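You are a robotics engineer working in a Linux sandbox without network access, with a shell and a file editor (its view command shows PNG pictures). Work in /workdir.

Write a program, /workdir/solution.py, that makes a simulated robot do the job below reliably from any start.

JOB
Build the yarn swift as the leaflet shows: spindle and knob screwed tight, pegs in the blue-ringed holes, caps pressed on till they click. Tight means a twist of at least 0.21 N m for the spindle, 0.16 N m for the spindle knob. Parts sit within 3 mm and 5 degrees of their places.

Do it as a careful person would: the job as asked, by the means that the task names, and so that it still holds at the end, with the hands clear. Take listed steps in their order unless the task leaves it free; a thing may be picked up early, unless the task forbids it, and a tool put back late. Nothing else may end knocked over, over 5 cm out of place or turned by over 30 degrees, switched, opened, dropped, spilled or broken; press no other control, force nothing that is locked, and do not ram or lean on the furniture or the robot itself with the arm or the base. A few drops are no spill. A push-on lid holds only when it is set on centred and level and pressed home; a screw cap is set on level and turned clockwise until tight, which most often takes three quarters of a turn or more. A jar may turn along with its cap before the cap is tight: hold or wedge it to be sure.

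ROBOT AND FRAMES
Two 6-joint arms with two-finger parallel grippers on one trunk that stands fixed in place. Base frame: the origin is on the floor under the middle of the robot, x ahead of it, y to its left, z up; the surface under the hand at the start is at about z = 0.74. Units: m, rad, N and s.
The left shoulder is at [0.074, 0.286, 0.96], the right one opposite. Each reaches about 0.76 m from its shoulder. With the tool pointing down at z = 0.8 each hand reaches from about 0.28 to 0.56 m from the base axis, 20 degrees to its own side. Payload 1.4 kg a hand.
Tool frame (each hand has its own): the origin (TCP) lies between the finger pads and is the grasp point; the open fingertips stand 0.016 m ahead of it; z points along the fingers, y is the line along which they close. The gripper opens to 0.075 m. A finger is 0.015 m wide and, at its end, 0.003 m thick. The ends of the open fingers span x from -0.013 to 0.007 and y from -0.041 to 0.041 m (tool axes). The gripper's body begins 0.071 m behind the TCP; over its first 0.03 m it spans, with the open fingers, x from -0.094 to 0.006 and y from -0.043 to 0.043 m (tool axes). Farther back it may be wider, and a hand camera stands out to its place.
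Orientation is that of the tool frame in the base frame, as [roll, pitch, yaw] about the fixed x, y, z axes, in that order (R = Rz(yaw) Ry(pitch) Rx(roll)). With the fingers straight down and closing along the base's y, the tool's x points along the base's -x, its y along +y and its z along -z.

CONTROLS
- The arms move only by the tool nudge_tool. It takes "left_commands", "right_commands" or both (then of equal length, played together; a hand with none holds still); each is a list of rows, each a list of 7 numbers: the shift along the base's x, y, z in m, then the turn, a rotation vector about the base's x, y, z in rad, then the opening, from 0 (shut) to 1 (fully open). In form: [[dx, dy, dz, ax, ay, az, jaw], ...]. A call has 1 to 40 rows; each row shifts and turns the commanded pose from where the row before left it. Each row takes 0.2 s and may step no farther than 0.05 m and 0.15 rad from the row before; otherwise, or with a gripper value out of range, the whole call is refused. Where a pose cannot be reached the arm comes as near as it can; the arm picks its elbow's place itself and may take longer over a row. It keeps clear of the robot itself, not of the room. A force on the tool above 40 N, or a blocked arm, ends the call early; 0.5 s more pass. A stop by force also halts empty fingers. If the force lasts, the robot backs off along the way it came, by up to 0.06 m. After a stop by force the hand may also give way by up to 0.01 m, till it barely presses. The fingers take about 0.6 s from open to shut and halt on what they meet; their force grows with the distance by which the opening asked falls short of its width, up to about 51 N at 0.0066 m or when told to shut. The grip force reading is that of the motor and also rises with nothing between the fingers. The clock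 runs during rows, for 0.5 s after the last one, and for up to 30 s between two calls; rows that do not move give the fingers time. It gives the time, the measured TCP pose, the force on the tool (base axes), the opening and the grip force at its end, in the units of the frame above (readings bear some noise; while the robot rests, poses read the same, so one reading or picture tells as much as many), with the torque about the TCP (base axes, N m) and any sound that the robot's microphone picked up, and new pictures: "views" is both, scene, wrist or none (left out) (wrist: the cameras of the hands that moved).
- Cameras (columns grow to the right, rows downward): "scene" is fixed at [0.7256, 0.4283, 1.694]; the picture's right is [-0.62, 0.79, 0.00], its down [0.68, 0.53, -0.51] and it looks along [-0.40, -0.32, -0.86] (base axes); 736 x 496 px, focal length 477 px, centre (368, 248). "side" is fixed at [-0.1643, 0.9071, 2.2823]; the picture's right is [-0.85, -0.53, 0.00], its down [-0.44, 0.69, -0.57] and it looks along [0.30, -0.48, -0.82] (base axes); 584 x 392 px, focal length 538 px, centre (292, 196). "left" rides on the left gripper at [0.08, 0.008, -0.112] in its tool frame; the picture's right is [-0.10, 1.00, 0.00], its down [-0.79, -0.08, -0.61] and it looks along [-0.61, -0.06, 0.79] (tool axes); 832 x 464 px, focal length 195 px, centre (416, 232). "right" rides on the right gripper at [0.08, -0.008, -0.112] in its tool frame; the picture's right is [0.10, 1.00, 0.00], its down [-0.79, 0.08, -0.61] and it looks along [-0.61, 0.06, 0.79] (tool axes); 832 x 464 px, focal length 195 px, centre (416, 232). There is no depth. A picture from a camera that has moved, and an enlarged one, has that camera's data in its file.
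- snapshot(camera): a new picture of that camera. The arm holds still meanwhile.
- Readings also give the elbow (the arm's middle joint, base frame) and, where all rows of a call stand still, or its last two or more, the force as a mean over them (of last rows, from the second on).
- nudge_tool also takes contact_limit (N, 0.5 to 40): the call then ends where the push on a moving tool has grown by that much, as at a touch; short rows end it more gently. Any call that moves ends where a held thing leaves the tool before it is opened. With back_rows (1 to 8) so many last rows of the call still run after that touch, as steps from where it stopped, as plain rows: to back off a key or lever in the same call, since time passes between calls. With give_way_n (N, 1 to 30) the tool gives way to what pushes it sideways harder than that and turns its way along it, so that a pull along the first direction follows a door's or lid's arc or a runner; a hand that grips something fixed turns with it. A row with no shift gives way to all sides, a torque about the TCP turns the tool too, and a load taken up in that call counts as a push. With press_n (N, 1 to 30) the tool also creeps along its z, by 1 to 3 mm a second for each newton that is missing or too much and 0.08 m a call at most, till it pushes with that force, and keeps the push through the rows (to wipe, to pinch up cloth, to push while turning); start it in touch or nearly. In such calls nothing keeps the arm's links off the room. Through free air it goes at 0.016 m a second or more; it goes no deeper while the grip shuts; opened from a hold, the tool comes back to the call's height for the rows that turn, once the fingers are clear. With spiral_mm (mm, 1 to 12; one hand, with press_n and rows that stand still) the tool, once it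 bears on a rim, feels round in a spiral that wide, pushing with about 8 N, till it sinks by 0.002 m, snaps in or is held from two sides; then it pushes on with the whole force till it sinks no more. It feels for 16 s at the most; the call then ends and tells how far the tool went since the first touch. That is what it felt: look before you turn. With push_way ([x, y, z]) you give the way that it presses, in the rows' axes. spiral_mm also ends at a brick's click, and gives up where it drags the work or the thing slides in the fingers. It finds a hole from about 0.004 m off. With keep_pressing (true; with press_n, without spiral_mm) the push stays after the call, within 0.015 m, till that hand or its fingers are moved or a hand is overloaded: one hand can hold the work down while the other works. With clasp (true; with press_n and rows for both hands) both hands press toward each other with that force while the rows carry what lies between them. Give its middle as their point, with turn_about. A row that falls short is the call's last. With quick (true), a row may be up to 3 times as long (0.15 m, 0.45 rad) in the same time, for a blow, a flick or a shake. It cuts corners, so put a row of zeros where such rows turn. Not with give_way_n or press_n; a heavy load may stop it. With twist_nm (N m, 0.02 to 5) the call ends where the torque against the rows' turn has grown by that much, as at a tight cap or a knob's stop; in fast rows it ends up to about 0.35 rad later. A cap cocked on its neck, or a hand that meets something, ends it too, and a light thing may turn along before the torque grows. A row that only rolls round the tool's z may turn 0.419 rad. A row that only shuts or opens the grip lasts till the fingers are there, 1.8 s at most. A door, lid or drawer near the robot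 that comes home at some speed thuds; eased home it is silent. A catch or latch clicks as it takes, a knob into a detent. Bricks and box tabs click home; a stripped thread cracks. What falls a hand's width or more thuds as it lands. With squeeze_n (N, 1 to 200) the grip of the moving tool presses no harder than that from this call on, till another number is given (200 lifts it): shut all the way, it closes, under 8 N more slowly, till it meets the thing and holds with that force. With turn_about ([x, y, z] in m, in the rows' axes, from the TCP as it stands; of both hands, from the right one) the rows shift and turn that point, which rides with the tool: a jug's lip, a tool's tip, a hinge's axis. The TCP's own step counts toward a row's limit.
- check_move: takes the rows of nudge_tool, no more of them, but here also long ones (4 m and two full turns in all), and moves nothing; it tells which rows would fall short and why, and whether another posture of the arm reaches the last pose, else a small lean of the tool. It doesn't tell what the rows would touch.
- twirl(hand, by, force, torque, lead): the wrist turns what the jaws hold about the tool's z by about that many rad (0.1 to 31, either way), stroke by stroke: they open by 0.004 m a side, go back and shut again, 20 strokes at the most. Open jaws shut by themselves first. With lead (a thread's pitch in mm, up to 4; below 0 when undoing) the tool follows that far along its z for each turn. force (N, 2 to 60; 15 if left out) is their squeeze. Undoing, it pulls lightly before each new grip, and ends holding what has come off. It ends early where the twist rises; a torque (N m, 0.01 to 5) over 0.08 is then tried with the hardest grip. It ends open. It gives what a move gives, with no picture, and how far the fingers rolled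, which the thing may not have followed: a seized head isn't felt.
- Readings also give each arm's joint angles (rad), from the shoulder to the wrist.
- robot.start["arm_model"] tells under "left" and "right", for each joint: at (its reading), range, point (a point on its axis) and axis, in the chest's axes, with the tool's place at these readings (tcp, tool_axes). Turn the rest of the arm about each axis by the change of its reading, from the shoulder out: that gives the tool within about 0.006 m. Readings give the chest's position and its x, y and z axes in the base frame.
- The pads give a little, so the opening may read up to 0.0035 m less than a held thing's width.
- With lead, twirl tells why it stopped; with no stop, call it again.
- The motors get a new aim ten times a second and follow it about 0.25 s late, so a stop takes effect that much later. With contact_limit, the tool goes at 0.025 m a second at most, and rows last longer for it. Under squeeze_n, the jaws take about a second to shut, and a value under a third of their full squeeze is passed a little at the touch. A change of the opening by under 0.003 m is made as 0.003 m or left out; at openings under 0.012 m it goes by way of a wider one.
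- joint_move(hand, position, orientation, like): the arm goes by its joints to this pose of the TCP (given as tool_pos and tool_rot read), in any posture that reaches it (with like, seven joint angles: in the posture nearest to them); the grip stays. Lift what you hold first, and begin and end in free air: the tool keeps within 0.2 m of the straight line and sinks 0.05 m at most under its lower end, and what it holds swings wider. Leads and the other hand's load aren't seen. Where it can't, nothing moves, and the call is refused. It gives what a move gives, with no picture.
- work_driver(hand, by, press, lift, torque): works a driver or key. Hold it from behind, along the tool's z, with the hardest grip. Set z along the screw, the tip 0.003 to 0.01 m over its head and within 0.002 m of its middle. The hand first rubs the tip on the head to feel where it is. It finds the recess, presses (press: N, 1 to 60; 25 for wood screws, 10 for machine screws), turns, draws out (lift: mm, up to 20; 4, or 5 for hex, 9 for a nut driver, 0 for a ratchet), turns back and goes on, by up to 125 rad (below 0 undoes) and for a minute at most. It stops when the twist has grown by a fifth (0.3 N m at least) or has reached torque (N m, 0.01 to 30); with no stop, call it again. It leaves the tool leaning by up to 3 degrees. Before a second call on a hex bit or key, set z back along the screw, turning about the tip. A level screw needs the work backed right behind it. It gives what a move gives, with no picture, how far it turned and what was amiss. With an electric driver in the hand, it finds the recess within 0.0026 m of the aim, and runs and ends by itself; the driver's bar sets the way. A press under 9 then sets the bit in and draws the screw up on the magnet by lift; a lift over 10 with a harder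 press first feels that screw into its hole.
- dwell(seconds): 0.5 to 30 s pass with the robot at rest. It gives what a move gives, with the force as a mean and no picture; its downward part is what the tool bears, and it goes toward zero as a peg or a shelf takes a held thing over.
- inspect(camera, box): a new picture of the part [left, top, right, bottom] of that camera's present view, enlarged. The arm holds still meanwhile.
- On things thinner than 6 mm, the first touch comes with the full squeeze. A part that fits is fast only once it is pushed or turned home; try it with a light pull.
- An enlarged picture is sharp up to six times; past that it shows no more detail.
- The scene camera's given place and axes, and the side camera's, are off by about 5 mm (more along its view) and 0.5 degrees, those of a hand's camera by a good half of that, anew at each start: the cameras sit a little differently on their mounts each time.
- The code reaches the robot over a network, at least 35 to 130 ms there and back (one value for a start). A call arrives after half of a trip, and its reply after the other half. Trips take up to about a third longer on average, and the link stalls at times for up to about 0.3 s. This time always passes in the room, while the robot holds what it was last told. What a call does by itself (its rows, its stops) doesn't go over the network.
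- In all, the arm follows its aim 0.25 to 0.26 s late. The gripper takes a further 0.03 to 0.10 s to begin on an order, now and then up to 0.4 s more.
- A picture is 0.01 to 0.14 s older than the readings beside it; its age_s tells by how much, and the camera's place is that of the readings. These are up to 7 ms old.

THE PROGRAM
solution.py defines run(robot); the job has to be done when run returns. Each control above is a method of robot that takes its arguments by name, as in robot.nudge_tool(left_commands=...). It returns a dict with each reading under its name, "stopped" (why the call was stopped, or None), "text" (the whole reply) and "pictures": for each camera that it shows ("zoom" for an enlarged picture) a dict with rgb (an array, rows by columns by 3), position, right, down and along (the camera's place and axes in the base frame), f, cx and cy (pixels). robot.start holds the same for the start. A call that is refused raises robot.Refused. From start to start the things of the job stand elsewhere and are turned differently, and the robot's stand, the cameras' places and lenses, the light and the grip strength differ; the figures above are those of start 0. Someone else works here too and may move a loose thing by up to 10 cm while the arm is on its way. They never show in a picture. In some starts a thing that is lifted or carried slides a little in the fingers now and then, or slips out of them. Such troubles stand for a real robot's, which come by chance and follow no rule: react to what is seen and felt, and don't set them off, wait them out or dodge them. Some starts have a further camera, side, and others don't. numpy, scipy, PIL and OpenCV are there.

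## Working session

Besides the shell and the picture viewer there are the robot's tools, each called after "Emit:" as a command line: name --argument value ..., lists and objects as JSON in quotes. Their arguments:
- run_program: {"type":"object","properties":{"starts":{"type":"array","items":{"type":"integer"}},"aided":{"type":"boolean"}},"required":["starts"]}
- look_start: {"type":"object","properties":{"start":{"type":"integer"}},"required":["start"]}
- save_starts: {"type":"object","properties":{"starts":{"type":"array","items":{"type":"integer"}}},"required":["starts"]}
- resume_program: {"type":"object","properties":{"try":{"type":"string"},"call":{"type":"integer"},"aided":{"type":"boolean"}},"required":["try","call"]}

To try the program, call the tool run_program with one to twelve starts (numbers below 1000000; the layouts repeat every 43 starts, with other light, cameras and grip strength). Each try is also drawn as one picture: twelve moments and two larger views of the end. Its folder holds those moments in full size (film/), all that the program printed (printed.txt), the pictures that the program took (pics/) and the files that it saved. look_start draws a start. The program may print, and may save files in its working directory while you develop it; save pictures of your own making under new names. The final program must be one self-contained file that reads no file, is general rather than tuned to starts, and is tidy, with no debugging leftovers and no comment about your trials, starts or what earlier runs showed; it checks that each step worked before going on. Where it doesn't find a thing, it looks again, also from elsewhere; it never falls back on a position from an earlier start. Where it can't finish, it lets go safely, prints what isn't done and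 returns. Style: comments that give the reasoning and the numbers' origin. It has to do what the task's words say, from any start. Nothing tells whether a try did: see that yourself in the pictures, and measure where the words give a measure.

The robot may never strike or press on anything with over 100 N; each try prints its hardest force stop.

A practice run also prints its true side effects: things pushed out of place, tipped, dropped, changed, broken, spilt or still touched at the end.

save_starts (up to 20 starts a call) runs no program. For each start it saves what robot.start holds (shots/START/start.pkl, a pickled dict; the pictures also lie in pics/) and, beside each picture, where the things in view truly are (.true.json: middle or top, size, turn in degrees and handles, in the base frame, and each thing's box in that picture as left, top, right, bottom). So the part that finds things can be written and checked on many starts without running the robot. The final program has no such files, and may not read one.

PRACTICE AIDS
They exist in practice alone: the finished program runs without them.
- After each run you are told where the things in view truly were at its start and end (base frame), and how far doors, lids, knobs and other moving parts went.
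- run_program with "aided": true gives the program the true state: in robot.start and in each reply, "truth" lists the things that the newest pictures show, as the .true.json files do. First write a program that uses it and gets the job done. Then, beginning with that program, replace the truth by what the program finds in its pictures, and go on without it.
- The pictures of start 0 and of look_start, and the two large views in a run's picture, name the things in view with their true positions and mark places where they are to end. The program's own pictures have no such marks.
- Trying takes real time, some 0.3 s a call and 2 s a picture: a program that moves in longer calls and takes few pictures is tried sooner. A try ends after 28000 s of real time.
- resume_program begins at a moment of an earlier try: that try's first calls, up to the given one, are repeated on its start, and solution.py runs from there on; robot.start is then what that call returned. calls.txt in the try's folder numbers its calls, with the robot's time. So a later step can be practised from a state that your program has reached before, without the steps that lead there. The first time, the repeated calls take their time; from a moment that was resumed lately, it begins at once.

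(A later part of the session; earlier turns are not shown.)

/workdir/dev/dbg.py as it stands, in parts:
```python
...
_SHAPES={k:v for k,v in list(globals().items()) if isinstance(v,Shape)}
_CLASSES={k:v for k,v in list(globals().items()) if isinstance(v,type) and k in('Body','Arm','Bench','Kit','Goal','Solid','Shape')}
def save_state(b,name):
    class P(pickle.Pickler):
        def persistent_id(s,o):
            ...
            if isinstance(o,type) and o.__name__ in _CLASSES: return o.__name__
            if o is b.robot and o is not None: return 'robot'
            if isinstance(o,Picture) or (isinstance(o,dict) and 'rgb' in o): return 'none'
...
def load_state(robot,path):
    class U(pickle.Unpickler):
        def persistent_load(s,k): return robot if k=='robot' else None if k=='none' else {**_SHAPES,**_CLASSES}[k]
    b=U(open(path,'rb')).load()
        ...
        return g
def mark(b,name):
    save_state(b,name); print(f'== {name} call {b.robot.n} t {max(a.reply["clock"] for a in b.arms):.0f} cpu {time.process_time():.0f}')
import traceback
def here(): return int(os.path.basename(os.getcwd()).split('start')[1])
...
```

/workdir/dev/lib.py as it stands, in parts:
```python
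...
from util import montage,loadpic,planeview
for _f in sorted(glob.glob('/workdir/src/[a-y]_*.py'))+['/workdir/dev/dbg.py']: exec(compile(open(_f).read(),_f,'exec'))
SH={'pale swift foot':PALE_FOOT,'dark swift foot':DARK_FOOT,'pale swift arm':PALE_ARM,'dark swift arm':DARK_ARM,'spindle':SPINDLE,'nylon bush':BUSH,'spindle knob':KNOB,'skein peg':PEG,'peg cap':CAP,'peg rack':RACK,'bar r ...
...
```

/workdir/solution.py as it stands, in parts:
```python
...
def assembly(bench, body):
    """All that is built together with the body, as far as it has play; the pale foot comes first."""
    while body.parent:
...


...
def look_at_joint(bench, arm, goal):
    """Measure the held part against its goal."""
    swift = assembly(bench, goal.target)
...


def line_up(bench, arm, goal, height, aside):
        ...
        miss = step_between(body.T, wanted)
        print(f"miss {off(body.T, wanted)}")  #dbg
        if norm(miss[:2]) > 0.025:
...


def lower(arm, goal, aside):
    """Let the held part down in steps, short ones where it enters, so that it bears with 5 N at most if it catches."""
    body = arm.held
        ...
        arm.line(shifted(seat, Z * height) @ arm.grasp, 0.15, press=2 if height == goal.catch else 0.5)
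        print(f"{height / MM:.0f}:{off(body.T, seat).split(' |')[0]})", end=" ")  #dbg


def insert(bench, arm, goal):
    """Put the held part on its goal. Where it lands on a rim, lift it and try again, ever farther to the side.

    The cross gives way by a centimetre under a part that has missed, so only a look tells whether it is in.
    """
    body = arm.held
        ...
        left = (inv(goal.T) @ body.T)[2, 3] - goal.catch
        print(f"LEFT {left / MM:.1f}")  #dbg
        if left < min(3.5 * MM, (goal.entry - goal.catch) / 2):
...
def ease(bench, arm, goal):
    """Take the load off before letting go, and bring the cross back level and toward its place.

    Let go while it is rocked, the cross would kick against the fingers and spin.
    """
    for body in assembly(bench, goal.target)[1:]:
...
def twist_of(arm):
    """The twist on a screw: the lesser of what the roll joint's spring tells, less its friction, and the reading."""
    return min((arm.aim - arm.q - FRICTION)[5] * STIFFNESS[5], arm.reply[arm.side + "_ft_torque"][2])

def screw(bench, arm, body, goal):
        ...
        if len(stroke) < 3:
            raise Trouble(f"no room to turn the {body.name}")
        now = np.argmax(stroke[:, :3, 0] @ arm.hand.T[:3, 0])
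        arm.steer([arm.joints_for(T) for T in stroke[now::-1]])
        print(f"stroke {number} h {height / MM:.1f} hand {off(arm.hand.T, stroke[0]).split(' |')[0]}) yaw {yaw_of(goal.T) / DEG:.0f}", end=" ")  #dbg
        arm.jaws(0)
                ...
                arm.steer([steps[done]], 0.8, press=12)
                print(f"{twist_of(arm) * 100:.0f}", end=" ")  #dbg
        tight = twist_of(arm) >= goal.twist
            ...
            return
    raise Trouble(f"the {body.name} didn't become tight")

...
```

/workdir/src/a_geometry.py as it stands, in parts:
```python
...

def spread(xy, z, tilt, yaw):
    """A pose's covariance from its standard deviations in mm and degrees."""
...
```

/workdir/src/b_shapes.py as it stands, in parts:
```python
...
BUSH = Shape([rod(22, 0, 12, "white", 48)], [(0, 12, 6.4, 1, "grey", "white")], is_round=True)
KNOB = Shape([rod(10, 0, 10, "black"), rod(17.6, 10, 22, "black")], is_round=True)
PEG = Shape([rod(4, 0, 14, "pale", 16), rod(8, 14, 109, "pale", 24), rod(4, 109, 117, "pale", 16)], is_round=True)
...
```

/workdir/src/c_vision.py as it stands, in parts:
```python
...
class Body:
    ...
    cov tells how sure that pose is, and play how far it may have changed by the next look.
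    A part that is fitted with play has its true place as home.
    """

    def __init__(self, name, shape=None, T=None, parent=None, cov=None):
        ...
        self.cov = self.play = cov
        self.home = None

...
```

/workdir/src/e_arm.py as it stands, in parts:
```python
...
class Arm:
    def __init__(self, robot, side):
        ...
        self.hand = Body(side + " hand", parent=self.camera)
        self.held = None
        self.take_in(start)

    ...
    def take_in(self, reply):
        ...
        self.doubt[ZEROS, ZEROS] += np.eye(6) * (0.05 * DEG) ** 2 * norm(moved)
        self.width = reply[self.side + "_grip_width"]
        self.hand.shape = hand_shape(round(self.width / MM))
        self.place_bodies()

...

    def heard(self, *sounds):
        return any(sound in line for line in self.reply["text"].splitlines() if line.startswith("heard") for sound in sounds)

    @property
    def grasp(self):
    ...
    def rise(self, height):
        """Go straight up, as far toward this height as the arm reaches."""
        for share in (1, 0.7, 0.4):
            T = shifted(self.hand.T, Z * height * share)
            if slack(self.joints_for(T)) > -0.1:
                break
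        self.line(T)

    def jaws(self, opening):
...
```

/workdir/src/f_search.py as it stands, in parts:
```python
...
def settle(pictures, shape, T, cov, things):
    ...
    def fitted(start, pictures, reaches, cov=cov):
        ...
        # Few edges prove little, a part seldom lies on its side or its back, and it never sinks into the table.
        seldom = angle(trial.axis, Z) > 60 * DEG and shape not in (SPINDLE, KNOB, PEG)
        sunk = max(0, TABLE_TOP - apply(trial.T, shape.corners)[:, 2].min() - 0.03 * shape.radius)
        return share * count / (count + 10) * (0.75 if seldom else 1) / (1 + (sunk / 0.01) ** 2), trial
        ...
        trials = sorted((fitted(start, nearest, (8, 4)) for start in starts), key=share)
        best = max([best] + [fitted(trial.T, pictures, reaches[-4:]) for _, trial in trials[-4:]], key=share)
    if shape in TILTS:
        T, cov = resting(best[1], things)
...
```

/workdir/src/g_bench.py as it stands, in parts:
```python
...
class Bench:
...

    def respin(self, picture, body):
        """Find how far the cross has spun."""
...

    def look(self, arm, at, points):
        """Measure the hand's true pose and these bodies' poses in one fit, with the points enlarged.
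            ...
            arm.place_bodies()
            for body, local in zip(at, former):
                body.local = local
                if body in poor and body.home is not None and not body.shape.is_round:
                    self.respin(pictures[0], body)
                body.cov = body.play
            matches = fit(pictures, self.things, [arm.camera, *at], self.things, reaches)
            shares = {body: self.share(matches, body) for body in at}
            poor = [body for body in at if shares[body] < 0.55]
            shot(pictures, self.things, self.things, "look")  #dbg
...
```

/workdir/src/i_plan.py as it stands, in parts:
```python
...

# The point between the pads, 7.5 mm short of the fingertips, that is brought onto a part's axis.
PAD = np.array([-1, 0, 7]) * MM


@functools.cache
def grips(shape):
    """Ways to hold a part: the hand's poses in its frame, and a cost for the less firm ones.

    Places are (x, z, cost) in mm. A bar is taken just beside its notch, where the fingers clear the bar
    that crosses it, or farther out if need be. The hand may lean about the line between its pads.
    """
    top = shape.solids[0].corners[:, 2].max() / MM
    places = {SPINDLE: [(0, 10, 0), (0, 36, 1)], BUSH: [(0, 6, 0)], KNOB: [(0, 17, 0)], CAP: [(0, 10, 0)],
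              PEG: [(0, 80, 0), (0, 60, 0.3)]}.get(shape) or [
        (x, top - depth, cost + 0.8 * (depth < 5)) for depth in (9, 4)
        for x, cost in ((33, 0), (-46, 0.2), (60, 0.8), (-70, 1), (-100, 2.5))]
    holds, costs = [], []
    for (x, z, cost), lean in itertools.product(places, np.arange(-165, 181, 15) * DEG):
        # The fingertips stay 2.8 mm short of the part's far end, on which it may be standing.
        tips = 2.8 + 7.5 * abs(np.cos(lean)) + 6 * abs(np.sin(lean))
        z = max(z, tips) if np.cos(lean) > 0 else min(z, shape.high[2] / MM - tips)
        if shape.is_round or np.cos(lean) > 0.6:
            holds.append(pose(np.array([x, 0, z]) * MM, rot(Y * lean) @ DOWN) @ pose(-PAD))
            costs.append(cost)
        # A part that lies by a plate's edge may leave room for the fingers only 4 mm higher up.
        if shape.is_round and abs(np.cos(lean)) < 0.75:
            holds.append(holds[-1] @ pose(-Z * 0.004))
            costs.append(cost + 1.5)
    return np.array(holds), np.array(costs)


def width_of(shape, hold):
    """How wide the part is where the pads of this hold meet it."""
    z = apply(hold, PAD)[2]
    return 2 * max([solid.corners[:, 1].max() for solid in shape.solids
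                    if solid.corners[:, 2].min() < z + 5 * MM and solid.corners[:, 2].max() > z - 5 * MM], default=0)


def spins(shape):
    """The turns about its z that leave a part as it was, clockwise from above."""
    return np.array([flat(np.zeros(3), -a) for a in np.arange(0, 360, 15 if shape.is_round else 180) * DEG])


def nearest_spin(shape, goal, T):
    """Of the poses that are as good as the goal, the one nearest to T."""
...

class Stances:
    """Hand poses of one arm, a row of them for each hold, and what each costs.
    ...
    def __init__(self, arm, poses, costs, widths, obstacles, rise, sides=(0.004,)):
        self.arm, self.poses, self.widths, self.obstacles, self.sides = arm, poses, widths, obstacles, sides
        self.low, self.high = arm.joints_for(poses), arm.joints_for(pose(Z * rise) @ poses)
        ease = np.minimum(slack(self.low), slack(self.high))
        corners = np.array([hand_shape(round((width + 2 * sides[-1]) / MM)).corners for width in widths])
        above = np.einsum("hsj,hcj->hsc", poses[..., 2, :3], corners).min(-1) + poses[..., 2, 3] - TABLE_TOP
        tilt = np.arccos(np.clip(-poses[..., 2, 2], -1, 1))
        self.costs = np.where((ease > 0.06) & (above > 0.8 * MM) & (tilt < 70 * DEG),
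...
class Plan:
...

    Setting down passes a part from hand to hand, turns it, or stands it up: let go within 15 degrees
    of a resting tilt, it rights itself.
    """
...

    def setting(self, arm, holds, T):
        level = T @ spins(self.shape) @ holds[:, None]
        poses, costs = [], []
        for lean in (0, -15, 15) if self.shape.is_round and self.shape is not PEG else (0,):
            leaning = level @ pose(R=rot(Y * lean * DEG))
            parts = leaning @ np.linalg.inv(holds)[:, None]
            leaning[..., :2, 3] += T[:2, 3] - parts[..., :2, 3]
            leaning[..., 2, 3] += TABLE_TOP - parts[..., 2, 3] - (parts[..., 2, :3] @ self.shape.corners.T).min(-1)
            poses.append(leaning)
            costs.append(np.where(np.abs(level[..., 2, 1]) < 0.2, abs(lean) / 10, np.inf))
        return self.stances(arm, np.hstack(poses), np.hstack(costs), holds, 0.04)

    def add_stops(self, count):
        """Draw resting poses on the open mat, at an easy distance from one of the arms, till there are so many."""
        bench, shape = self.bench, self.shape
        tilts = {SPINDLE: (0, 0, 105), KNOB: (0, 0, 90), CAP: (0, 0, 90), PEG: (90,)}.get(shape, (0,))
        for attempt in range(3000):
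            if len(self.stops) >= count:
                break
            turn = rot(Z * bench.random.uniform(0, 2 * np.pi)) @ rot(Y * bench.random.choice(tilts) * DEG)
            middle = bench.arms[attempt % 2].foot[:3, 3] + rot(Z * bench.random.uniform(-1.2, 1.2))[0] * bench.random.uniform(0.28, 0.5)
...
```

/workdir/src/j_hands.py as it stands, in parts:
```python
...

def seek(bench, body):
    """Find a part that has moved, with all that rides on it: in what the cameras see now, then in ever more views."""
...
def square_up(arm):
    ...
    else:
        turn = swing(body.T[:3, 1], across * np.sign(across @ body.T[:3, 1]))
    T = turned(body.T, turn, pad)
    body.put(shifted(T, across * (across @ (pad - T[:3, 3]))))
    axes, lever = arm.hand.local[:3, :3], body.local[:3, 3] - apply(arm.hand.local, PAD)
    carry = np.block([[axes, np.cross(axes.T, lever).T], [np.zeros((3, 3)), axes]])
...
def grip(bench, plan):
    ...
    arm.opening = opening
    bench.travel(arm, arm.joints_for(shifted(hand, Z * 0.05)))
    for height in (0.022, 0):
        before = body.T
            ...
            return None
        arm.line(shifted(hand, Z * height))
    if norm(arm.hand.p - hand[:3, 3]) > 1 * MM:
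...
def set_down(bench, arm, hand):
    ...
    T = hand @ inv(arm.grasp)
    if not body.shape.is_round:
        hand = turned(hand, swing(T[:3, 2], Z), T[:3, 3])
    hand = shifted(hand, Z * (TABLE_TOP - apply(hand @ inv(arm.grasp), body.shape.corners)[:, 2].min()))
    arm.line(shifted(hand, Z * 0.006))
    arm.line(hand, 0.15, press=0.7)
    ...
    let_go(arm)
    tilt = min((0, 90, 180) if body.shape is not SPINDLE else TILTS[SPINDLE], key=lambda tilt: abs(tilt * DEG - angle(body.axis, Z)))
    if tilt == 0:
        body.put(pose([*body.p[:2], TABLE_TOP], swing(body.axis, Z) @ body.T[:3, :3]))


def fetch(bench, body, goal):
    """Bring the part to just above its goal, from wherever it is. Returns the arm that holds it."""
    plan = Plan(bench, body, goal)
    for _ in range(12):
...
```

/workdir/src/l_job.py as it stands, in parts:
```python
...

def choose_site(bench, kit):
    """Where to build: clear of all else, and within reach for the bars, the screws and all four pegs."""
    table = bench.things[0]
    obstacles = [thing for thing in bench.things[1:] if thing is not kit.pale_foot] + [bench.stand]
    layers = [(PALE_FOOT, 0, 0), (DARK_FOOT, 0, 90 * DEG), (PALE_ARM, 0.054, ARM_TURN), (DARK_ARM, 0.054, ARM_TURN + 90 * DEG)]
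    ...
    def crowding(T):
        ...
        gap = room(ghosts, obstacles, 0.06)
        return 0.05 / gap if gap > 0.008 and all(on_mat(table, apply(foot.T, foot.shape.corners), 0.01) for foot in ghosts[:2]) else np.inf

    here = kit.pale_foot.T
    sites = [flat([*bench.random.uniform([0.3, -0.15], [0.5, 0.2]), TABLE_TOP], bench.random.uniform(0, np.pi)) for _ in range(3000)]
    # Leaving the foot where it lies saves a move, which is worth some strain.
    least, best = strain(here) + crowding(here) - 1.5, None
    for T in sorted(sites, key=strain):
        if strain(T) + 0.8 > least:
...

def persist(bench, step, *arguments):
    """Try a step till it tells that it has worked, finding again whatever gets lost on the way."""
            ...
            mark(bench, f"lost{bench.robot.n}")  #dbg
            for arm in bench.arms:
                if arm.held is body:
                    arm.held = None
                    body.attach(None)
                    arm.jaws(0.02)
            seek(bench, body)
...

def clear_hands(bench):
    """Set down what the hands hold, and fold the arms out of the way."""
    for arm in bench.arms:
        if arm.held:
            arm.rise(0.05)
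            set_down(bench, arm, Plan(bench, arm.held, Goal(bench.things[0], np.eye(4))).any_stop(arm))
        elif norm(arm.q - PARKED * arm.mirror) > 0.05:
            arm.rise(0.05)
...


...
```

View /tmp/m.png

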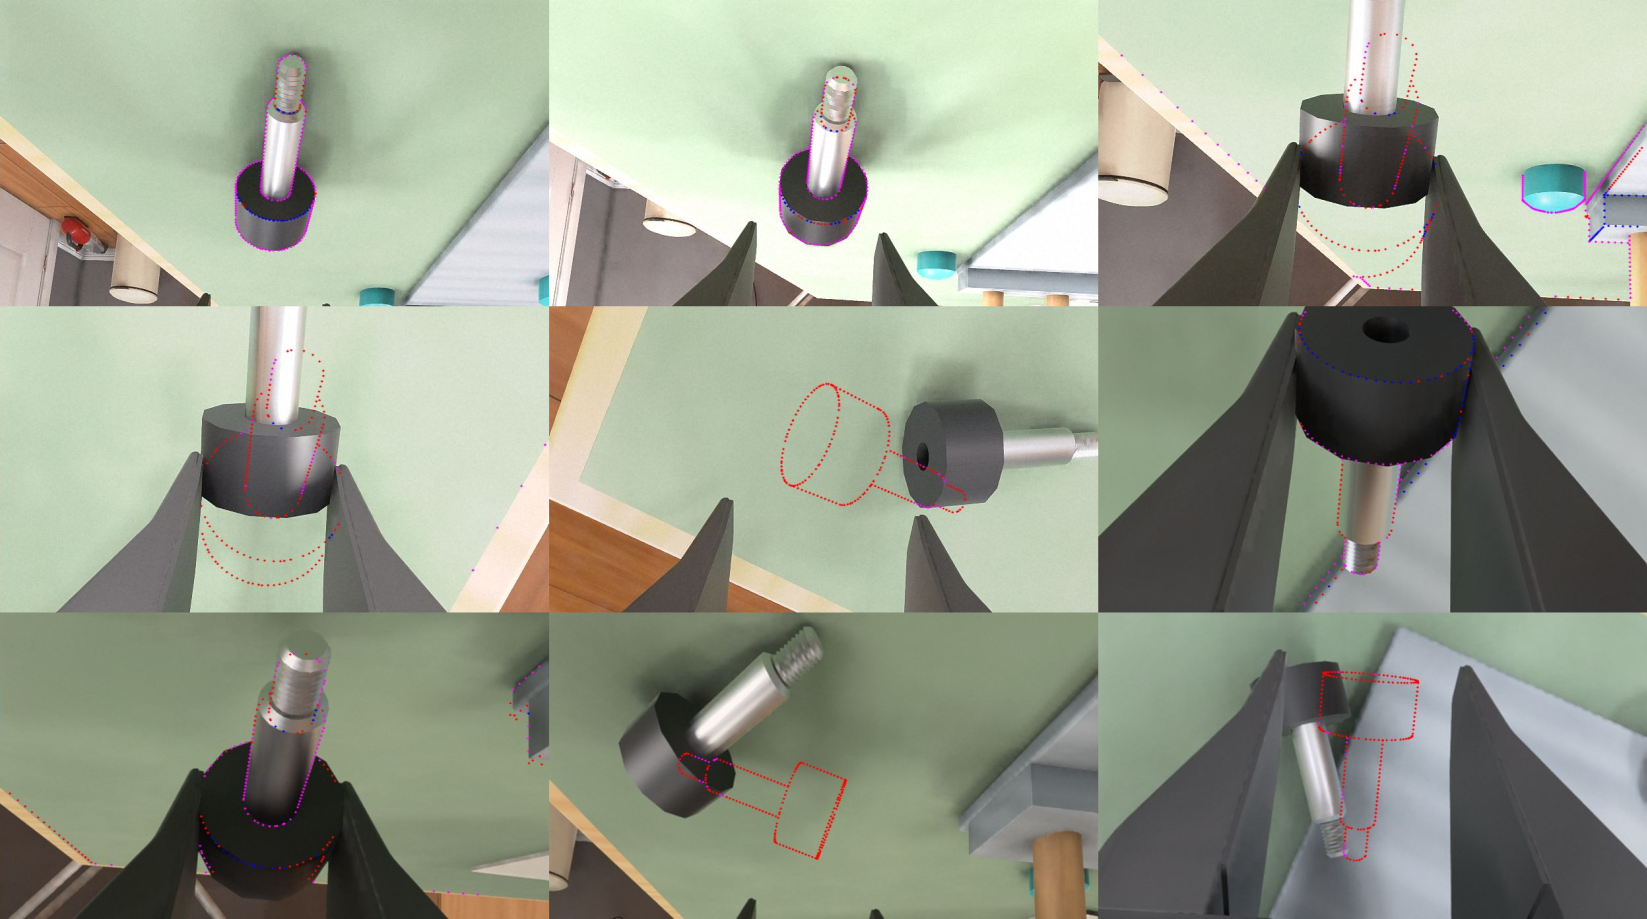

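```bash
cd /workdir; cp -r src /tmp/src_ctx4; python - <<'E'
import re
def sub(f,a,b,n=1):
    s=open('src/'+f).read(); assert s.count(a)>=1,(f,a); assert n==0 or s.count(a)==n,(f,a,s.count(a)); open('src/'+f,'w').write(s.replace(a,b))
sub('a_geometry.py','''def spread(''','''def backed_off(hands, distance):
    """The hands' poses so far back along the most upward way on which their fingers pass what is between them."""
    across, hands = hands[..., :3, 1], hands.copy()
    hands[..., :3, 3] += distance * unit(Z - across * across[..., 2:])
    return hands


def spread(''')
sub('b_shapes.py','KNOB = Shape([rod(10, 0, 10, "black"), rod(17.6, 10, 22, "black")], is_round=True)',
 'KNOB = Shape([rod(11, 0, 8, "black"), lathe([(17.5, 8), (17.5, 21.2), (16.7, 22)], "black")], is_round=True)')
sub('c_vision.py','''    A part that is fitted with play has its true place as home.
''','''    A part that is built in has the goal that it fills.
''')
sub('c_vision.py','self.home = None','self.goal = None')
# arm
sub('e_arm.py','''        self.held = None
''','''        self.held, self.sounds = None, ""
''')
sub('e_arm.py','''        self.width = reply[self.side + "_grip_width"]
''','''        self.width = reply[self.side + "_grip_width"]
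        self.sounds += "".join(line for line in reply["text"].splitlines() if line.startswith("heard"))
''')
sub('e_arm.py','''    def heard(self, *sounds):
        return any(sound in line for line in self.reply["text"].splitlines() if line.startswith("heard") for sound in sounds)

''','')
sub('e_arm.py','''        """Go straight up, as far toward this height as the arm reaches."""
        for share in (1, 0.7, 0.4):
            T = shifted(self.hand.T, Z * height * share)
            if slack(self.joints_for(T)) > -0.1:
                break
        self.line(T)
''','''        """Lift what is held, or draw the fingers off, by as much of this height as the arm reaches."""
        for share in (1, 0.7, 0.4):
            T = shifted(self.hand.T, Z * height * share) if self.held else backed_off(self.hand.T, height * share)
            if slack(self.joints_for(T)) > -0.02:
                return self.line(T)
''')
# search
sub('f_search.py','''        seldom = angle(trial.axis, Z) > 60 * DEG and shape not in (SPINDLE, KNOB, PEG)
''','''        seldom = angle(trial.axis, Z) > (135 if shape in (SPINDLE, KNOB, PEG) else 60) * DEG
''')
sub('f_search.py','''        best = max([best] + [fitted(trial.T, pictures, reaches[-4:]) for _, trial in trials[-4:]], key=share)
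''','''        other = max((fitted(trial.T, pictures, reaches[-4:]) for _, trial in trials[-4:]), key=share)
        best = other if other[0] > best[0] + 0.04 else best
''')
# bench
s=open('src/g_bench.py').read()
a=s.index('    def respin('); b=s.index('    def look(')
s=s[:a]+'''    def reseat(self, arm, pictures, body):
        """Try the ways in which a body may have gone far: pivoting or sliding in the fingers, or spinning on the spindle."""
        if body is arm.held:
            turns = range(-90, 91, 15) if body.shape.is_round else range(-24, 25, 8)
            slides = [0] if body.shape.radius < 0.05 else [-0.02, 0, 0.02]
            starts = [turned(body.T @ pose((Z if body.shape.is_round else X) * slide), rot(arm.hand.T[:3, 1] * turn * DEG), apply(arm.hand.T, PAD))
                      for turn in turns for slide in slides]
            cov = 2 * body.play
        elif body.shape is PALE_ARM:
            starts, cov = [body.T @ pose(R=rot(Z * turn * DEG)) for turn in range(-90, 90, 9)], spread(0.3, 0.3, 0.5, 5)
        else:
            return
        fitted, trials = [thing for thing in self.things if thing.rides_on(body)], []
        for T in starts:
            body.put(T, cov)
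            matches = fit(pictures, fitted, [body], self.things, (12, 6, 3, 1.5))
            trials.append((sum((share - 0.4) * count for share, count in matches.values()), body.local))
        body.local = max(trials, key=lambda trial: trial[0])[1]

'''+s[b:]
open('src/g_bench.py','w').write(s)
sub('g_bench.py','''            for body, local in zip(at, former):
                body.local = local
                if body in poor and body.home is not None and not body.shape.is_round:
                    self.respin(pictures[0], body)
                body.cov = body.play
''','''            for body, local in zip(at, former):
                body.local = local
            for body in at:
                if body in poor:
                    self.reseat(arm, pictures, body)
                body.cov = body.play
''')
sub('g_bench.py','shares[body] < 0.55]','shares[body] < (0.7 if body is arm.held else 0.55)]')
# plan
s=open('src/i_plan.py').read()
a=s.index('# The point between the pads'); b=s.index('def spins(')
s=s[:a]+'''@functools.cache
def grips(shape):
    """Ways to hold a part: the hand's poses in its frame, and a cost for the less firm ones.

    A round part is taken at heights (mm) on its axis. A bar is taken just beside its notch, where the fingers
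    clear the bar that crosses it, or farther out if need be; 9 or 4 mm deep; from its top or from a side.
    The hand may lean about the line between its pads.
    """
    options = []
    if shape.is_round:
        heights = {SPINDLE: (10, 32), BUSH: (6,), KNOB: (16,), CAP: (10,), PEG: (80, 60)}[shape]
        for z, lean in itertools.product(heights, np.arange(-165, 181, 15) * DEG):
            # The fingertips stay 2.8 mm short of the part's far end, on which it may be standing.
            tips = 2.8 + 7.5 * abs(np.cos(lean)) + 6 * abs(np.sin(lean))
            z = max(z, tips) if np.cos(lean) > 0 else min(z, shape.high[2] / MM - tips)
            options.append((pose(Z * z * MM, rot(Y * lean) @ DOWN), 0))
            # A part that lies by a plate's edge may leave room for the fingers only 4 mm higher up.
            if abs(np.cos(lean)) < 0.75:
                options.append((options[-1][0] @ pose(-Z * 0.004), 1.5))
    else:
        section = shape.solids[0].corners.max(0) - shape.solids[0].middle
        for (x, cost), (roll, depth), lean in itertools.product(
                ((33, 0), (-46, 0.2), (60, 0.8), (-70, 1), (-100, 2.5)), ((0, 9), (0, 4), (90, 12), (-90, 12)), np.arange(-45, 46, 15) * DEG):
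            top = section[1 if roll else 2]
            z = max(top - depth * MM, (2.8 + 7.5 * np.cos(lean) + 6 * abs(np.sin(lean))) * MM - top)
            options.append((pose(Z * section[2], rot(X * roll * DEG)) @ pose([x * MM, 0, z], rot(Y * lean) @ DOWN), cost + 0.8 * (depth < 5)))
    holds, costs = np.array([pad @ pose(-PAD) for pad, _ in options]), np.array([cost for _, cost in options])
    # Nothing but the pads may meet the part.
    free = [room([Body("hand", hand_shape(round(width_of(shape, hold) / MM) + 3), hold)], [Body("part", shape)], 0.01) > 0.5 * MM for hold in holds]
    return holds[free], costs[free]


def width_of(shape, hold):
    """How wide the part is where the pads of this hold meet it."""
    if not shape.is_round:
        return np.ptp(shape.solids[0].corners[:, np.abs(hold[:3, 1]).argmax()])
    z = apply(hold, PAD)[2]
    return 2 * max([solid.corners[:, 1].max() for solid in shape.solids
                    if solid.corners[:, 2].min() < z + 5 * MM and solid.corners[:, 2].max() > z - 5 * MM], default=0)


'''+s[b:]
a=s.index('    def setting('); b=s.index('    def add_stops(')
s=s[:a]+'''    def setting(self, arm, holds, T):
        level = T @ spins(self.shape) @ holds[:, None]
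        if self.shape.is_round:
            leans = (0,) if self.shape is PEG else (0, -10, 10, -20, 20)
            options = [(level @ pose(R=rot(Y * lean * DEG)), 0.2, abs(lean) / 12) for lean in leans]
        else:
            options = [(T @ spins(self.shape) @ pose(R=rot(X * roll * DEG)) @ holds[:, None], 0.8, abs(roll) / 10) for roll in (0, -40, 40)]
        poses = np.hstack([poses for poses, _, _ in options])
        costs = np.hstack([np.where(np.abs(poses[..., 2, 1]) < askew, cost, np.inf) for poses, askew, cost in options])

        # Where the fingertips would meet the table first, the part may drop the last few millimetres.
        parts = poses @ np.linalg.inv(holds)[:, None]
        tips = np.array([hand_shape(round(width_of(self.shape, hold) / MM) + 8).corners for hold in holds])
        bottom = parts[..., 2, 3] + (parts[..., 2, :3] @ self.shape.corners.T).min(-1)
        drop = (bottom + 2 * MM - lowest(poses, tips)).clip(0)
        poses[..., :2, 3] += T[:2, 3] - parts[..., :2, 3]
        poses[..., 2, 3] += TABLE_TOP + drop - bottom
        return self.stances(arm, poses, costs + np.where(drop < 5 * MM, drop / (2.5 * MM), np.inf), holds, 0.04)

'''+s[b:]
open('src/i_plan.py','w').write(s)
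sub('i_plan.py','''class Stances:''','''def lowest(poses, corners):
    """The lowest corner's height at each pose, given a row of poses and a set of corners for each hold."""
    return np.einsum("hsj,hcj->hsc", poses[..., 2, :3], corners).min(-1) + poses[..., 2, 3]


class Stances:''')
sub('i_plan.py','''        above = np.einsum("hsj,hcj->hsc", poses[..., 2, :3], corners).min(-1) + poses[..., 2, 3] - TABLE_TOP
''','''        above = lowest(poses, corners) - TABLE_TOP
''')
sub('i_plan.py','arm.joints_for(pose(Z * rise) @ poses)','arm.joints_for(backed_off(poses, rise))')
sub('i_plan.py','''let go within 15 degrees
    of a resting tilt, it rights itself.''','''let go within 20 degrees
    of a resting tilt, it rights itself. A bar would tip onto its side only beyond 59 degrees, so it is given 40.''')
sub('b_shapes.py','''@functools.cache
def hand_shape''','''# The point between the pads, 7.5 mm short of the fingertips, that is brought onto a part's axis.
PAD = np.array([-1, 0, 7]) * MM


@functools.cache
def hand_shape''')
# hands
sub('j_hands.py','''    for arm in bench.arms:
        arm.rise(0.06)
    before''','''    for arm in bench.arms:
        draw_back(arm)
    before''')
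sub('j_hands.py','''    body.attach(None)
    pictures = [bench''','''    if body.parent or not riders:
        body.goal = None
    body.attach(None)
    pictures = [bench''')
sub('j_hands.py','''def seek(bench''','''def draw_back(arm):
    if norm(arm.q - PARKED * arm.mirror) > 0.05:
        arm.rise(0.05)


def seek(bench''')
sub('j_hands.py','''        turn = swing(body.T[:3, 1], across * np.sign(across @ body.T[:3, 1]))
    T = turned(body.T, turn, pad)
    body.put(shifted(T, across * (across @ (pad - T[:3, 3]))))
''','''        turn = swing(max((*body.T[:3, 1:3].T, *-body.T[:3, 1:3].T), key=lambda face: face @ across), across)
    T = turned(body.T, turn, pad)
    body.put(shifted(T, across * (across @ (pad - apply(T, body.shape.solids[0].middle)))))
''')
sub('j_hands.py','arm.joints_for(shifted(hand, Z * 0.05)))\n    for height','arm.joints_for(backed_off(hand, 0.05)))\n    for height')
sub('j_hands.py','arm.line(shifted(hand, Z * height))','arm.line(backed_off(hand, height))')
sub('j_hands.py','''    if not body.shape.is_round:
        hand = turned(hand, swing(T[:3, 2], Z), T[:3, 3])
    hand = shifted(hand, Z * (TABLE_TOP - apply(hand @ inv(arm.grasp), body.shape.corners)[:, 2].min()))
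''','''    if not body.shape.is_round and angle(T[:3, 2], Z) < 20 * DEG:
        hand = turned(hand, swing(T[:3, 2], Z), T[:3, 3])
    corners = np.vstack([apply(hand @ inv(arm.grasp), body.shape.corners), apply(hand, arm.hand.shape.corners) - Z * MM])
    hand = shifted(hand, Z * (TABLE_TOP - corners[:, 2].min()))
''')
sub('j_hands.py','''    tilt = min((0, 90, 180) if body.shape is not SPINDLE else TILTS[SPINDLE], key=lambda tilt: abs(tilt * DEG - angle(body.axis, Z)))
    if tilt == 0:
''','''    if angle(body.axis, Z) < 48 * DEG:
''')
sub('j_hands.py','''def fetch(bench, body, goal):
    """Bring the part to just above its goal, from wherever it is. Returns the arm that holds it."""
''','''def clear_hands(bench):
    """Set down what the hands hold, and fold the arms out of the way."""
    for arm in bench.arms:
        draw_back(arm)
        if arm.held:
            set_down(bench, arm, Plan(bench, arm.held, Goal(bench.things[0], np.eye(4))).any_stop(arm))
    for arm in bench.arms:
        park(bench, arm)


def fetch(bench, body, goal):
    """Bring the part to just above its goal, from wherever it is. Returns the arm that holds it."""
    if any(arm.held not in (None, body) for arm in bench.arms):
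        clear_hands(bench)
''')
E
cat > src/k_fitting.py <<'E'


# ---------------------------------------------------------------- fitting parts together

# Both threads are M8.
PITCH = 1.25 * MM


def assembly(bench, body):
    """All that is built together with the body, as far as it has play; the pale foot comes first."""
    while body.parent:
        body = body.parent
    return [body] + [thing for thing in bench.things if thing.rides_on(body) and thing is not body and thing.play is not None]


def seat_of(body, goal):
    return nearest_spin(body.shape, goal.T, body.T)


def height_over(body, goal):
    return (inv(goal.T) @ body.T)[2, 3]


def look_at_swift(bench, arm, body):
    """Measure the swift, with this part of it enlarged. Both must still be there."""
    swift = assembly(bench, body)
    shares = bench.look(arm, swift, body.middle)
    for part in (swift[0], body):
        if shares[part] < 0.35:
            raise Lost(part)


def look_at_joint(bench, arm, goal):
    """Measure the held part against its goal."""
    swift = assembly(bench, goal.target)
    shares = look_in_hand(bench, arm, swift, np.array([goal.T[:3, 3], arm.held.p]))
    if shares[swift[0]] < 0.35:
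        raise Lost(swift[0])
    if goal.target.shape is PEG and shares[goal.target] < 0.35:
        raise Lost(goal.target)


def line_up(bench, arm, goal, height, aside):
    """Bring the held part to this height over its goal, by looking and correcting. False if it needs a new plan."""
    body = arm.held
    for _ in range(5):
        look_at_joint(bench, arm, goal)
        wanted = shifted(seat_of(body, goal), Z * height + aside)
        miss = step_between(body.T, wanted)
        print(f"miss {off(body.T, wanted)}")  #dbg
        if norm(miss[:2]) > 0.025 or norm(miss[3:]) > 12 * DEG:
            return False
        if norm(miss[:2]) < 0.7 * MM and abs(miss[2]) < 2 * MM and norm(miss[3:]) < 0.8 * DEG:
            break
        # Sideways first, as long as the part is well above.
        if norm(miss[:2]) > 3 * MM and miss[2] < -5 * MM:
            arm.line(shifted(wanted, -Z * (miss[2] + 5 * MM)) @ arm.grasp, 0.3)
        arm.line(wanted @ arm.grasp, 0.3)
        if norm(miss[:2]) < 2 * MM and abs(miss[2]) < 3 * MM and norm(miss[3:]) < 2 * DEG:
            if norm((body.p - wanted[:3, 3])[:2]) > 0.7 * MM:
                arm.line(wanted @ arm.grasp, 0.3)
            break
    return True


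def lower(arm, goal, aside):
    """Let the held part down in steps, short ones where it enters, so that it bears with 5 N at most if it catches."""
    body = arm.held
    seat = shifted(seat_of(body, goal), aside)
    height = goal.entry + 0.004
    while height > goal.catch and body.p[2] - seat[2, 3] < height + 0.005:
        height = max(goal.catch, height - (0.003 if height > goal.entry - 0.003 else 0.008))
        arm.line(shifted(seat, Z * height) @ arm.grasp, 0.15, press=2 if height < goal.entry - 0.005 else 0.5)
        print(f"{height / MM:.0f}:{off(body.T, seat).split(' |')[0]})", end=" ")  #dbg


def insert(bench, arm, goal):
    """Put the held part on its goal. Where it lands on a rim, lift it and try again, ever farther to the side.

    The cross gives way by a centimetre under a part that has missed, so only a look tells whether it is in.
    """
    mark(bench, f"hover{bench.robot.n}")  #dbg
    for attempt in range(12):
        aside = rot(Z * 2.4 * attempt)[0] * 0.6 * MM * np.sqrt(max(0, attempt - 2))
        if not line_up(bench, arm, goal, goal.entry + 0.004, aside):
            return False
        hover = arm.hand.T
        lower(arm, goal, aside)
        look_at_joint(bench, arm, goal)
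        left = height_over(arm.held, goal) - goal.catch
        print(f"LEFT {left / MM:.1f}")  #dbg
        if left < min(3.5 * MM, (goal.entry - goal.catch) / 2):
            return True
        arm.line(shifted(hover, Z * 0.003), 0.3)
    return False


def ease(bench, arm, goal):
    """Take the load off before letting go, and bring the cross back level and toward its place.

    Let go while it is rocked, the cross would kick against the fingers and spin.
    """
    for body in assembly(bench, goal.target)[1:]:
        if body.goal:
            home = nearest_spin(body.shape, body.goal.local, body.local)
            turn = 0 if body.shape.is_round else yaw_of(inv(home) @ body.local)
            body.local = home @ pose(R=rot(Z * (turn - np.clip(turn, -10 * DEG, 10 * DEG))))
    arm.line(seat_of(arm.held, goal) @ arm.grasp, 0.15, press=0)


def build_in(body, goal):
    body.goal, body.play = goal, goal.play
    if goal.play is None:
        body.put(seat_of(body, goal))


def fit_part(bench, body, goal):
    """Fit a part that drops into its place, and look whether it stays there: 3 mm and 5 degrees are allowed."""
    arm = fetch(bench, body, goal)
    if insert(bench, arm, goal):
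        ease(bench, arm, goal)
        let_go(arm, goal.target)
        body.play = spread(0.4, 1.5, 1, 1.5)
        look_at_swift(bench, arm, body)
        miss = step_between(seat_of(body, goal), body.T)
        print(f"SEATED? {body.name} {off(body.T, seat_of(body, goal))}")  #dbg
        if norm(miss[:3]) < 3 * MM and norm(miss[3:5]) < 5 * DEG:
            build_in(body, goal)


def press_on(bench, cap, goal):
    """Press a cap down, ever harder, till it is heard to snap. The cross first rocks down by 9 mm."""
    arm = fetch(bench, cap, goal)
    arm.sounds, level = "", goal.T[2, 3]
    if not insert(bench, arm, goal):
        return
    seat = pose([*cap.p[:2], level - 0.009], cap.T[:3, :3])
    for press in (8, 12, 15, 18, 21, 24):
        if "snap" not in arm.sounds and cap.p[2] > seat[2, 3] - 0.013:
            arm.line(seat @ arm.grasp, 0.15, press=press)
            print(f"press {press} {off(cap.T, seat)}", end=" ")  #dbg
    ease(bench, arm, goal)
    if "snap" in arm.sounds:
        let_go(arm, goal.target)
        build_in(cap, goal)
        cap.play = spread(0.3, 1, 0.5, 1)
        look_at_swift(bench, arm, cap)
        print(f"SEATED? cap {off(cap.T, seat_of(cap, goal))}")  #dbg
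        build_in(cap, goal)


def twist_of(arm):
    """The twist on a screw: the lesser of what the roll joint's spring tells, less its friction, and the reading."""
    return min((arm.aim - arm.q - FRICTION)[5] * STIFFNESS[5], arm.reply[arm.side + "_ft_torque"][2])


def free_stroke(bench, arm, body, goal):
    """The hand's poses, 15 degrees apart, through the longest turn that it has room for on the screw's head."""
    hold = pose(Z * (12 if body.shape is SPINDLE else 17) * MM, DOWN) @ pose(-PAD)
    poses = shifted(goal.T, Z * max(0, height_over(body, goal))) @ spins(body.shape) @ hold
    stances = Stances(arm, poses[None], 0, [width_of(body.shape, hold)], bench.obstacles(arm, [body]), 0.01, (0.006,))
    return poses[stances.stroke()]


def turn(arm, stroke, goal, height):
    """One stroke: one move if the seat is far. Near it the twist is read every 15 degrees, then every 3."""
    arm.steer([arm.joints_for(stroke[0])], press=12)
    path = [arm.joints_for(shifted(T, -Z * PITCH * i / 24)) for i, T in enumerate(stroke)]
    if height > 2 * MM:
        arm.steer(path[1:], 0.8, press=12)
    else:
        steps, done = np.vstack([np.linspace(a, b, 5, endpoint=False) for a, b in zip(path, path[1:])]), 0
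        while done + 5 < len(steps) and twist_of(arm) < goal.twist:
            done += 5 if twist_of(arm) < 0.12 else 1
            arm.steer([steps[done]], 0.8, press=12)
            print(f"{twist_of(arm) * 100:.0f}", end=" ")  #dbg
    twist = twist_of(arm)
    print(f"twist {twist:.2f}")  #dbg
    arm.steer([arm.q], press=0)
    return twist


def screw_on(bench, body, goal):
    """Set a part on its thread and turn it down, stroke by stroke, till it is tight.

    The hand bears down with 12 N all the while. That gives the feet some 0.5 N m of hold on the mat: enough
    to tighten against, and they would slip before a thread came to harm.
    """
    width = 2 * body.shape.high[0]
    if body.parent is goal.target:
        clear_hands(bench)
        arm, stroke = max(((arm, free_stroke(bench, arm, body, goal)) for arm in bench.arms), key=lambda choice: len(choice[1]))
        arm.opening = width + 0.012
        for hand in stroke[:1]:
            bench.travel(arm, arm.joints_for(backed_off(hand, 0.04)))
    else:
        arm = fetch(bench, body, goal)
        if not insert(bench, arm, goal):
            return
        body.attach(goal.target)
        arm.held = None
    for number in range(40):
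        arm.jaws(width + 0.012)
        body.put(shifted(goal.T, Z * np.clip(height_over(body, goal), 0, goal.catch)))
        body.play = spread(0.1, 1.5, 0.1, 1)
        look_at_swift(bench, arm, body)
        stroke, height = free_stroke(bench, arm, body, goal), height_over(body, goal)
        if len(stroke) < 3:
            raise Trouble(f"no room to turn the {body.name}")
        now = np.argmax(stroke[:, :3, 0] @ arm.hand.T[:3, 0])
        arm.steer([arm.joints_for(T) for T in stroke[now::-1]])
        print(f"stroke {number} h {height / MM:.1f} hand {off(arm.hand.T, stroke[0]).split(' |')[0]}) yaw {yaw_of(goal.T) / DEG:.0f}", end=" ")  #dbg
        arm.jaws(0)
        # A twist that comes while the part is still high is a jam, not the seat.
        if abs(arm.width - width) < 0.005 and turn(arm, stroke, goal, height) >= goal.twist and height < 3.5 * MM:
            build_in(body, goal)
            arm.jaws(width + 0.012)
            arm.rise(0.06)
            return
    raise Trouble(f"the {body.name} didn't become tight")


def square_cross(bench, cross):
    """Look at the finished swift. If the cross has spun from its place, lead it back by a cap between open fingers."""
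    caps = [thing for thing in bench.things if thing.shape is CAP]
    holds = np.array([hold for hold in grips(CAP)[0] if hold[2, 2] < -0.8])
    options = []
    for arm, cap in itertools.product(bench.arms, caps):
        poses = cap.T @ spins(CAP) @ holds[:, None]
        outward = np.abs(poses[..., :3, 1] @ unit((cap.p - cross.p) * [1, 1, 0]))
        options.append((arm, cap, Stances(arm, poses, 6 * outward, [0.03] * len(holds), bench.obstacles(arm, [cap]), 0.04, (0.007,))))
    arm, cap, (cost, hand, opening) = min(((arm, cap, stances.best(hold)) for arm, cap, stances in options for hold in range(len(holds))),
                                          key=lambda option: option[2][0])
    if cost == np.inf:
        raise Trouble("no cap can be reached to turn the cross by")
    hold = inv(cap.T) @ hand
    park(bench, bench.other(arm))
    arm.opening = opening
    bench.travel(arm, arm.joints_for(backed_off(hand, 0.04)))
    look_at_swift(bench, arm, cap.parent)
    amiss = step_between(cross.T, seat_of(cross, cross.goal))[5]
    print(f"CROSS {amiss / DEG:.1f}")  #dbg
    if 2 * DEG < abs(amiss) and norm((cap.T @ hold - hand)[:3, 3]) < 0.015:
        hand = cap.T @ hold
        arm.line(backed_off(hand, 0.02))
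        arm.line(hand)
        arm.jaws(0.033)
        for share in (0.5, 1):
            spin = rot(Z * share * np.clip(amiss, -20 * DEG, 20 * DEG))
            arm.line(turned(hand, spin, cross.p), 0.08)
        cross.put(turned(cross.T, spin, cross.p))
        arm.jaws(0.033)
        arm.jaws(opening)
        arm.rise(0.04)
    return abs(amiss) <= 2 * DEG
E
python - <<'E'
s=open('/workdir/src/l_job.py').read()
a=s.index('def persist(')
s=s[:a]+'''def lay_foot(bench, foot, goal):
    """Lay the pale foot, stud up, where the swift can be built."""
    site = choose_site(bench, foot)
    if site is not None:
        arm = fetch(bench, foot, Goal(Body("site", T=site), np.eye(4)))
        set_down(bench, arm, nearest_spin(PALE_FOOT, site, foot.T) @ arm.grasp)
        if not examine(bench, arm, foot):
            raise Lost(foot)
    if angle(foot.axis, Z) < 3 * DEG:
        foot.goal, foot.play = goal, spread(2, 0.4, 0.15, 1.5)


Step = collections.namedtuple("Step", "number name action parts goal")


def leaflet(kit):
    """The leaflet's steps. The heights follow from the parts' sizes; the twists are well over the 0.21 and 0.16 N m asked."""
    foot, cross = kit.pale_foot, kit.pale_arm
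    holes = [Goal(bar, pose([x, 0, 0.006]), 0.014, play=spread(0.3, 0.5, 1.5, 1))
             for bar in (kit.pale_arm, kit.dark_arm) for x in (-BLUE_HOLE, BLUE_HOLE)]
    return [
        Step(1, "lay the pale foot", lay_foot, [foot], Goal(foot, np.eye(4))),
        Step(2, "fit the dark foot", fit_part, [kit.dark_foot], Goal(foot, flat(Z * 0, 90 * DEG), 0.026)),
        Step(3, "screw the spindle on", screw_on, [kit.spindle], Goal(foot, pose(Z * 0.024), 0.014, 0.0075, twist=0.36)),
        Step(4, "fit the bush", fit_part, [kit.bush], Goal(foot, pose(Z * 0.042), 0.045)),
        Step(5, "fit the pale arm", fit_part, [cross], Goal(foot, flat(Z * 0.054, ARM_TURN), 0.033, play=spread(0.4, 0.4, 1.5, 2))),
        Step(6, "fit the dark arm", fit_part, [kit.dark_arm], Goal(cross, flat(Z * 0, 90 * DEG), 0.033)),
        Step(7, "screw the knob on", screw_on, [kit.knob], Goal(foot, pose(Z * 0.075), 0.012, 0.0065, twist=0.3)),
        *(Step(8, "fit a peg", fit_part, kit.pegs, hole) for hole in holes),
        *(Step(9, "press a cap on", press_on, kit.caps, Goal(peg, pose(Z * 0.109), 0.008, 0.002)) for peg in kit.pegs)]


def undone(bench, steps):
    """The steps still to do. Of like ones the farthest comes first, so that the arm needn't reach over a peg."""
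    return sorted((step for step in steps if all(part.goal is not step.goal for part in step.parts)),
                  key=lambda step: (step.number, -norm(step.goal.T[:3, 3] - bench.right.foot[:3, 3])))


def next_part(bench, parts):
    """Of the like parts not yet built in: the one that was begun with, else the one with the most room round it."""
    def freedom(part):
        return room([part], [thing for thing in bench.things[1:] if thing is not part and thing.shape is not RACK], 0.04)

    return max((part for part in parts if part.goal is None), key=lambda part: (part.parent is not None, freedom(part)))


def build(bench, kit, steps):
    """Do the first step that isn't done till none is left, finding again whatever gets lost on the way."""
    tries = collections.Counter()
    while True:
        step = next(iter(undone(bench, steps)), None)
        mark(bench, f"step{len(steps) - len(undone(bench, steps))}_{tries[step and step.goal]}")  #dbg
        tries[step and step.goal] += 1
        if tries[step and step.goal] > 10:
            raise Trouble("ten tries failed")
        try:
            if step:
                step.action(bench, next_part(bench, step.parts), step.goal)
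            elif square_cross(bench, kit.pale_arm):
                return
        except Lost as lost:
            body = lost.args[0]
            print("LOST", body.name)  #dbg
            mark(bench, f"lost{bench.robot.n}")  #dbg
            for arm in bench.arms:
                if arm.held is body:
                    arm.held = None
                    body.attach(None)
            seek(bench, body)
        except Trouble as trouble:
            print("Starting the step anew:", trouble)
            mark(bench, f"trouble{bench.robot.n}")  #dbg
            clear_hands(bench)
'''
s=s.replace('def choose_site(bench, kit):','def choose_site(bench, foot):').replace('is not kit.pale_foot]','is not foot]').replace('here = kit.pale_foot.T','here = foot.T')
s=s.replace('''all(on_mat(table, apply(foot.T, foot.shape.corners), 0.01) for foot in ghosts[:2])''','''all(on_mat(table, apply(bar.T, bar.shape.corners), 0.01) for bar in ghosts[:2])''')
s=s.replace('''    least, best = strain(here) + crowding(here) - 1.5, None
''','''    least, best = strain(here) + crowding(here) - 1.5 if not foot.parent and angle(foot.axis, Z) < 3 * DEG else np.inf, None
''')
open('/workdir/src/l_job.py','w').write(s)
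E
cat > dev/main.py <<'E'
RESUME=None
def go(b,k):
    if not b.things: survey(b,k)
    build(b,k,b.steps)
    clear_hands(b); print('ALL DONE cross',yaw_of(k.pale_arm.local)/DEG)
def run(robot):
    if RESUME: b=resumed(robot,*RESUME)
    else: b=Bench(Counted(robot)); b.kit=Kit(); b.steps=leaflet(b.kit)
    guarded(b,go)
E
python - <<'E'
s=open('/workdir/dev/dbg.py').read()
s=s.replace("""k in('Body','Arm','Bench','Kit','Goal','Solid','Shape')}""","""k in('Body','Arm','Bench','Kit','Goal','Solid','Shape','Step')}
_FUNCS={k:globals()[k] for k in('lay_foot','fit_part','screw_on','press_on')}""")
s=s.replace("""            if o is b.robot and""","""            if callable(o) and getattr(o,'__name__','') in _FUNCS: return o.__name__
            if o is b.robot and""").replace("{**_SHAPES,**_CLASSES}[k]","{**_SHAPES,**_CLASSES,**_FUNCS}[k]")
s=s.replace("""def mark(b,name):
    save_state(b,name); print(f'== {name} call {b.robot.n} t {max(a.reply["clock"] for a in b.arms):.0f} cpu {time.process_time():.0f}')
import traceback""","import traceback")
open('/workdir/dev/dbg.py','w').write(s)
E
cat dev/mock.py | head -60
```

```text
"""Kinematics-only stand-in for the robot: catches crashes without a simulator run."""
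import sys,os,runpy; sys.path.insert(0,'/workdir/dev')
from lib import *
class Mock:
    class Refused(Exception): pass
    def __init__(s,n):
        s.start=pickle.load(open(f'/workdir/shots/{n}/start.pkl','rb')); s.r={k:v for k,v in s.start.items() if k!='pictures'}; s.calls=0; s.pics=0; s.r['stopped']=None
    def nudge_tool(s,**k):
        s.calls+=1; s.r=dict(s.r)
        for side in('left','right'):
            rows=k.get(side+'_commands')
            if rows is None: continue
            s.r['clock']+=.2*len(rows)
            assert 1<=len(rows)<=40
            T=pose(s.r[side+'_tool_pos'],Rotation.from_euler('xyz',s.r[side+'_tool_rot']).as_matrix())
            for r in rows:
                assert norm(r[:3])<=.05 and norm(r[3:6])<=.15 and 0<=r[6]<=1,r
                T=stepped(T,np.array(r[:6]))
            s.r[side+'_tool_pos']=list(T[:3,3]); s.r[side+'_tool_rot']=list(Rotation.from_matrix(T[:3,:3]).as_euler('xyz')); s.r[side+'_grip_width']=max(r[6]*.075,.03)
        s.r['clock']+=.6
        return s.r
    def twirl(s,**k): return s.r
    def dwell(s,**k): return s.r
    def blank(s,c):
        s.pics+=1; p=dict(s.start['pictures'][c]); p['rgb']=np.full_like(p['rgb'],100); return p
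    def snapshot(s,camera): return {'pictures':{camera:s.blank(camera)}}
    def inspect(s,camera,box): return {'pictures':{'zoom':s.blank(camera)}}
if __name__=='__main__':
    n=int(sys.argv[1]); d=f'/tmp/mock_start{n}'; os.makedirs(d,exist_ok=True); os.chdir(d)
    m=Mock(n); t=time.time(); runpy.run_path('/workdir/solution.py')['run'](m); print('calls',m.calls,'pics',m.pics,'clock',m.r['clock'],'cpu',time.time()-t)
```

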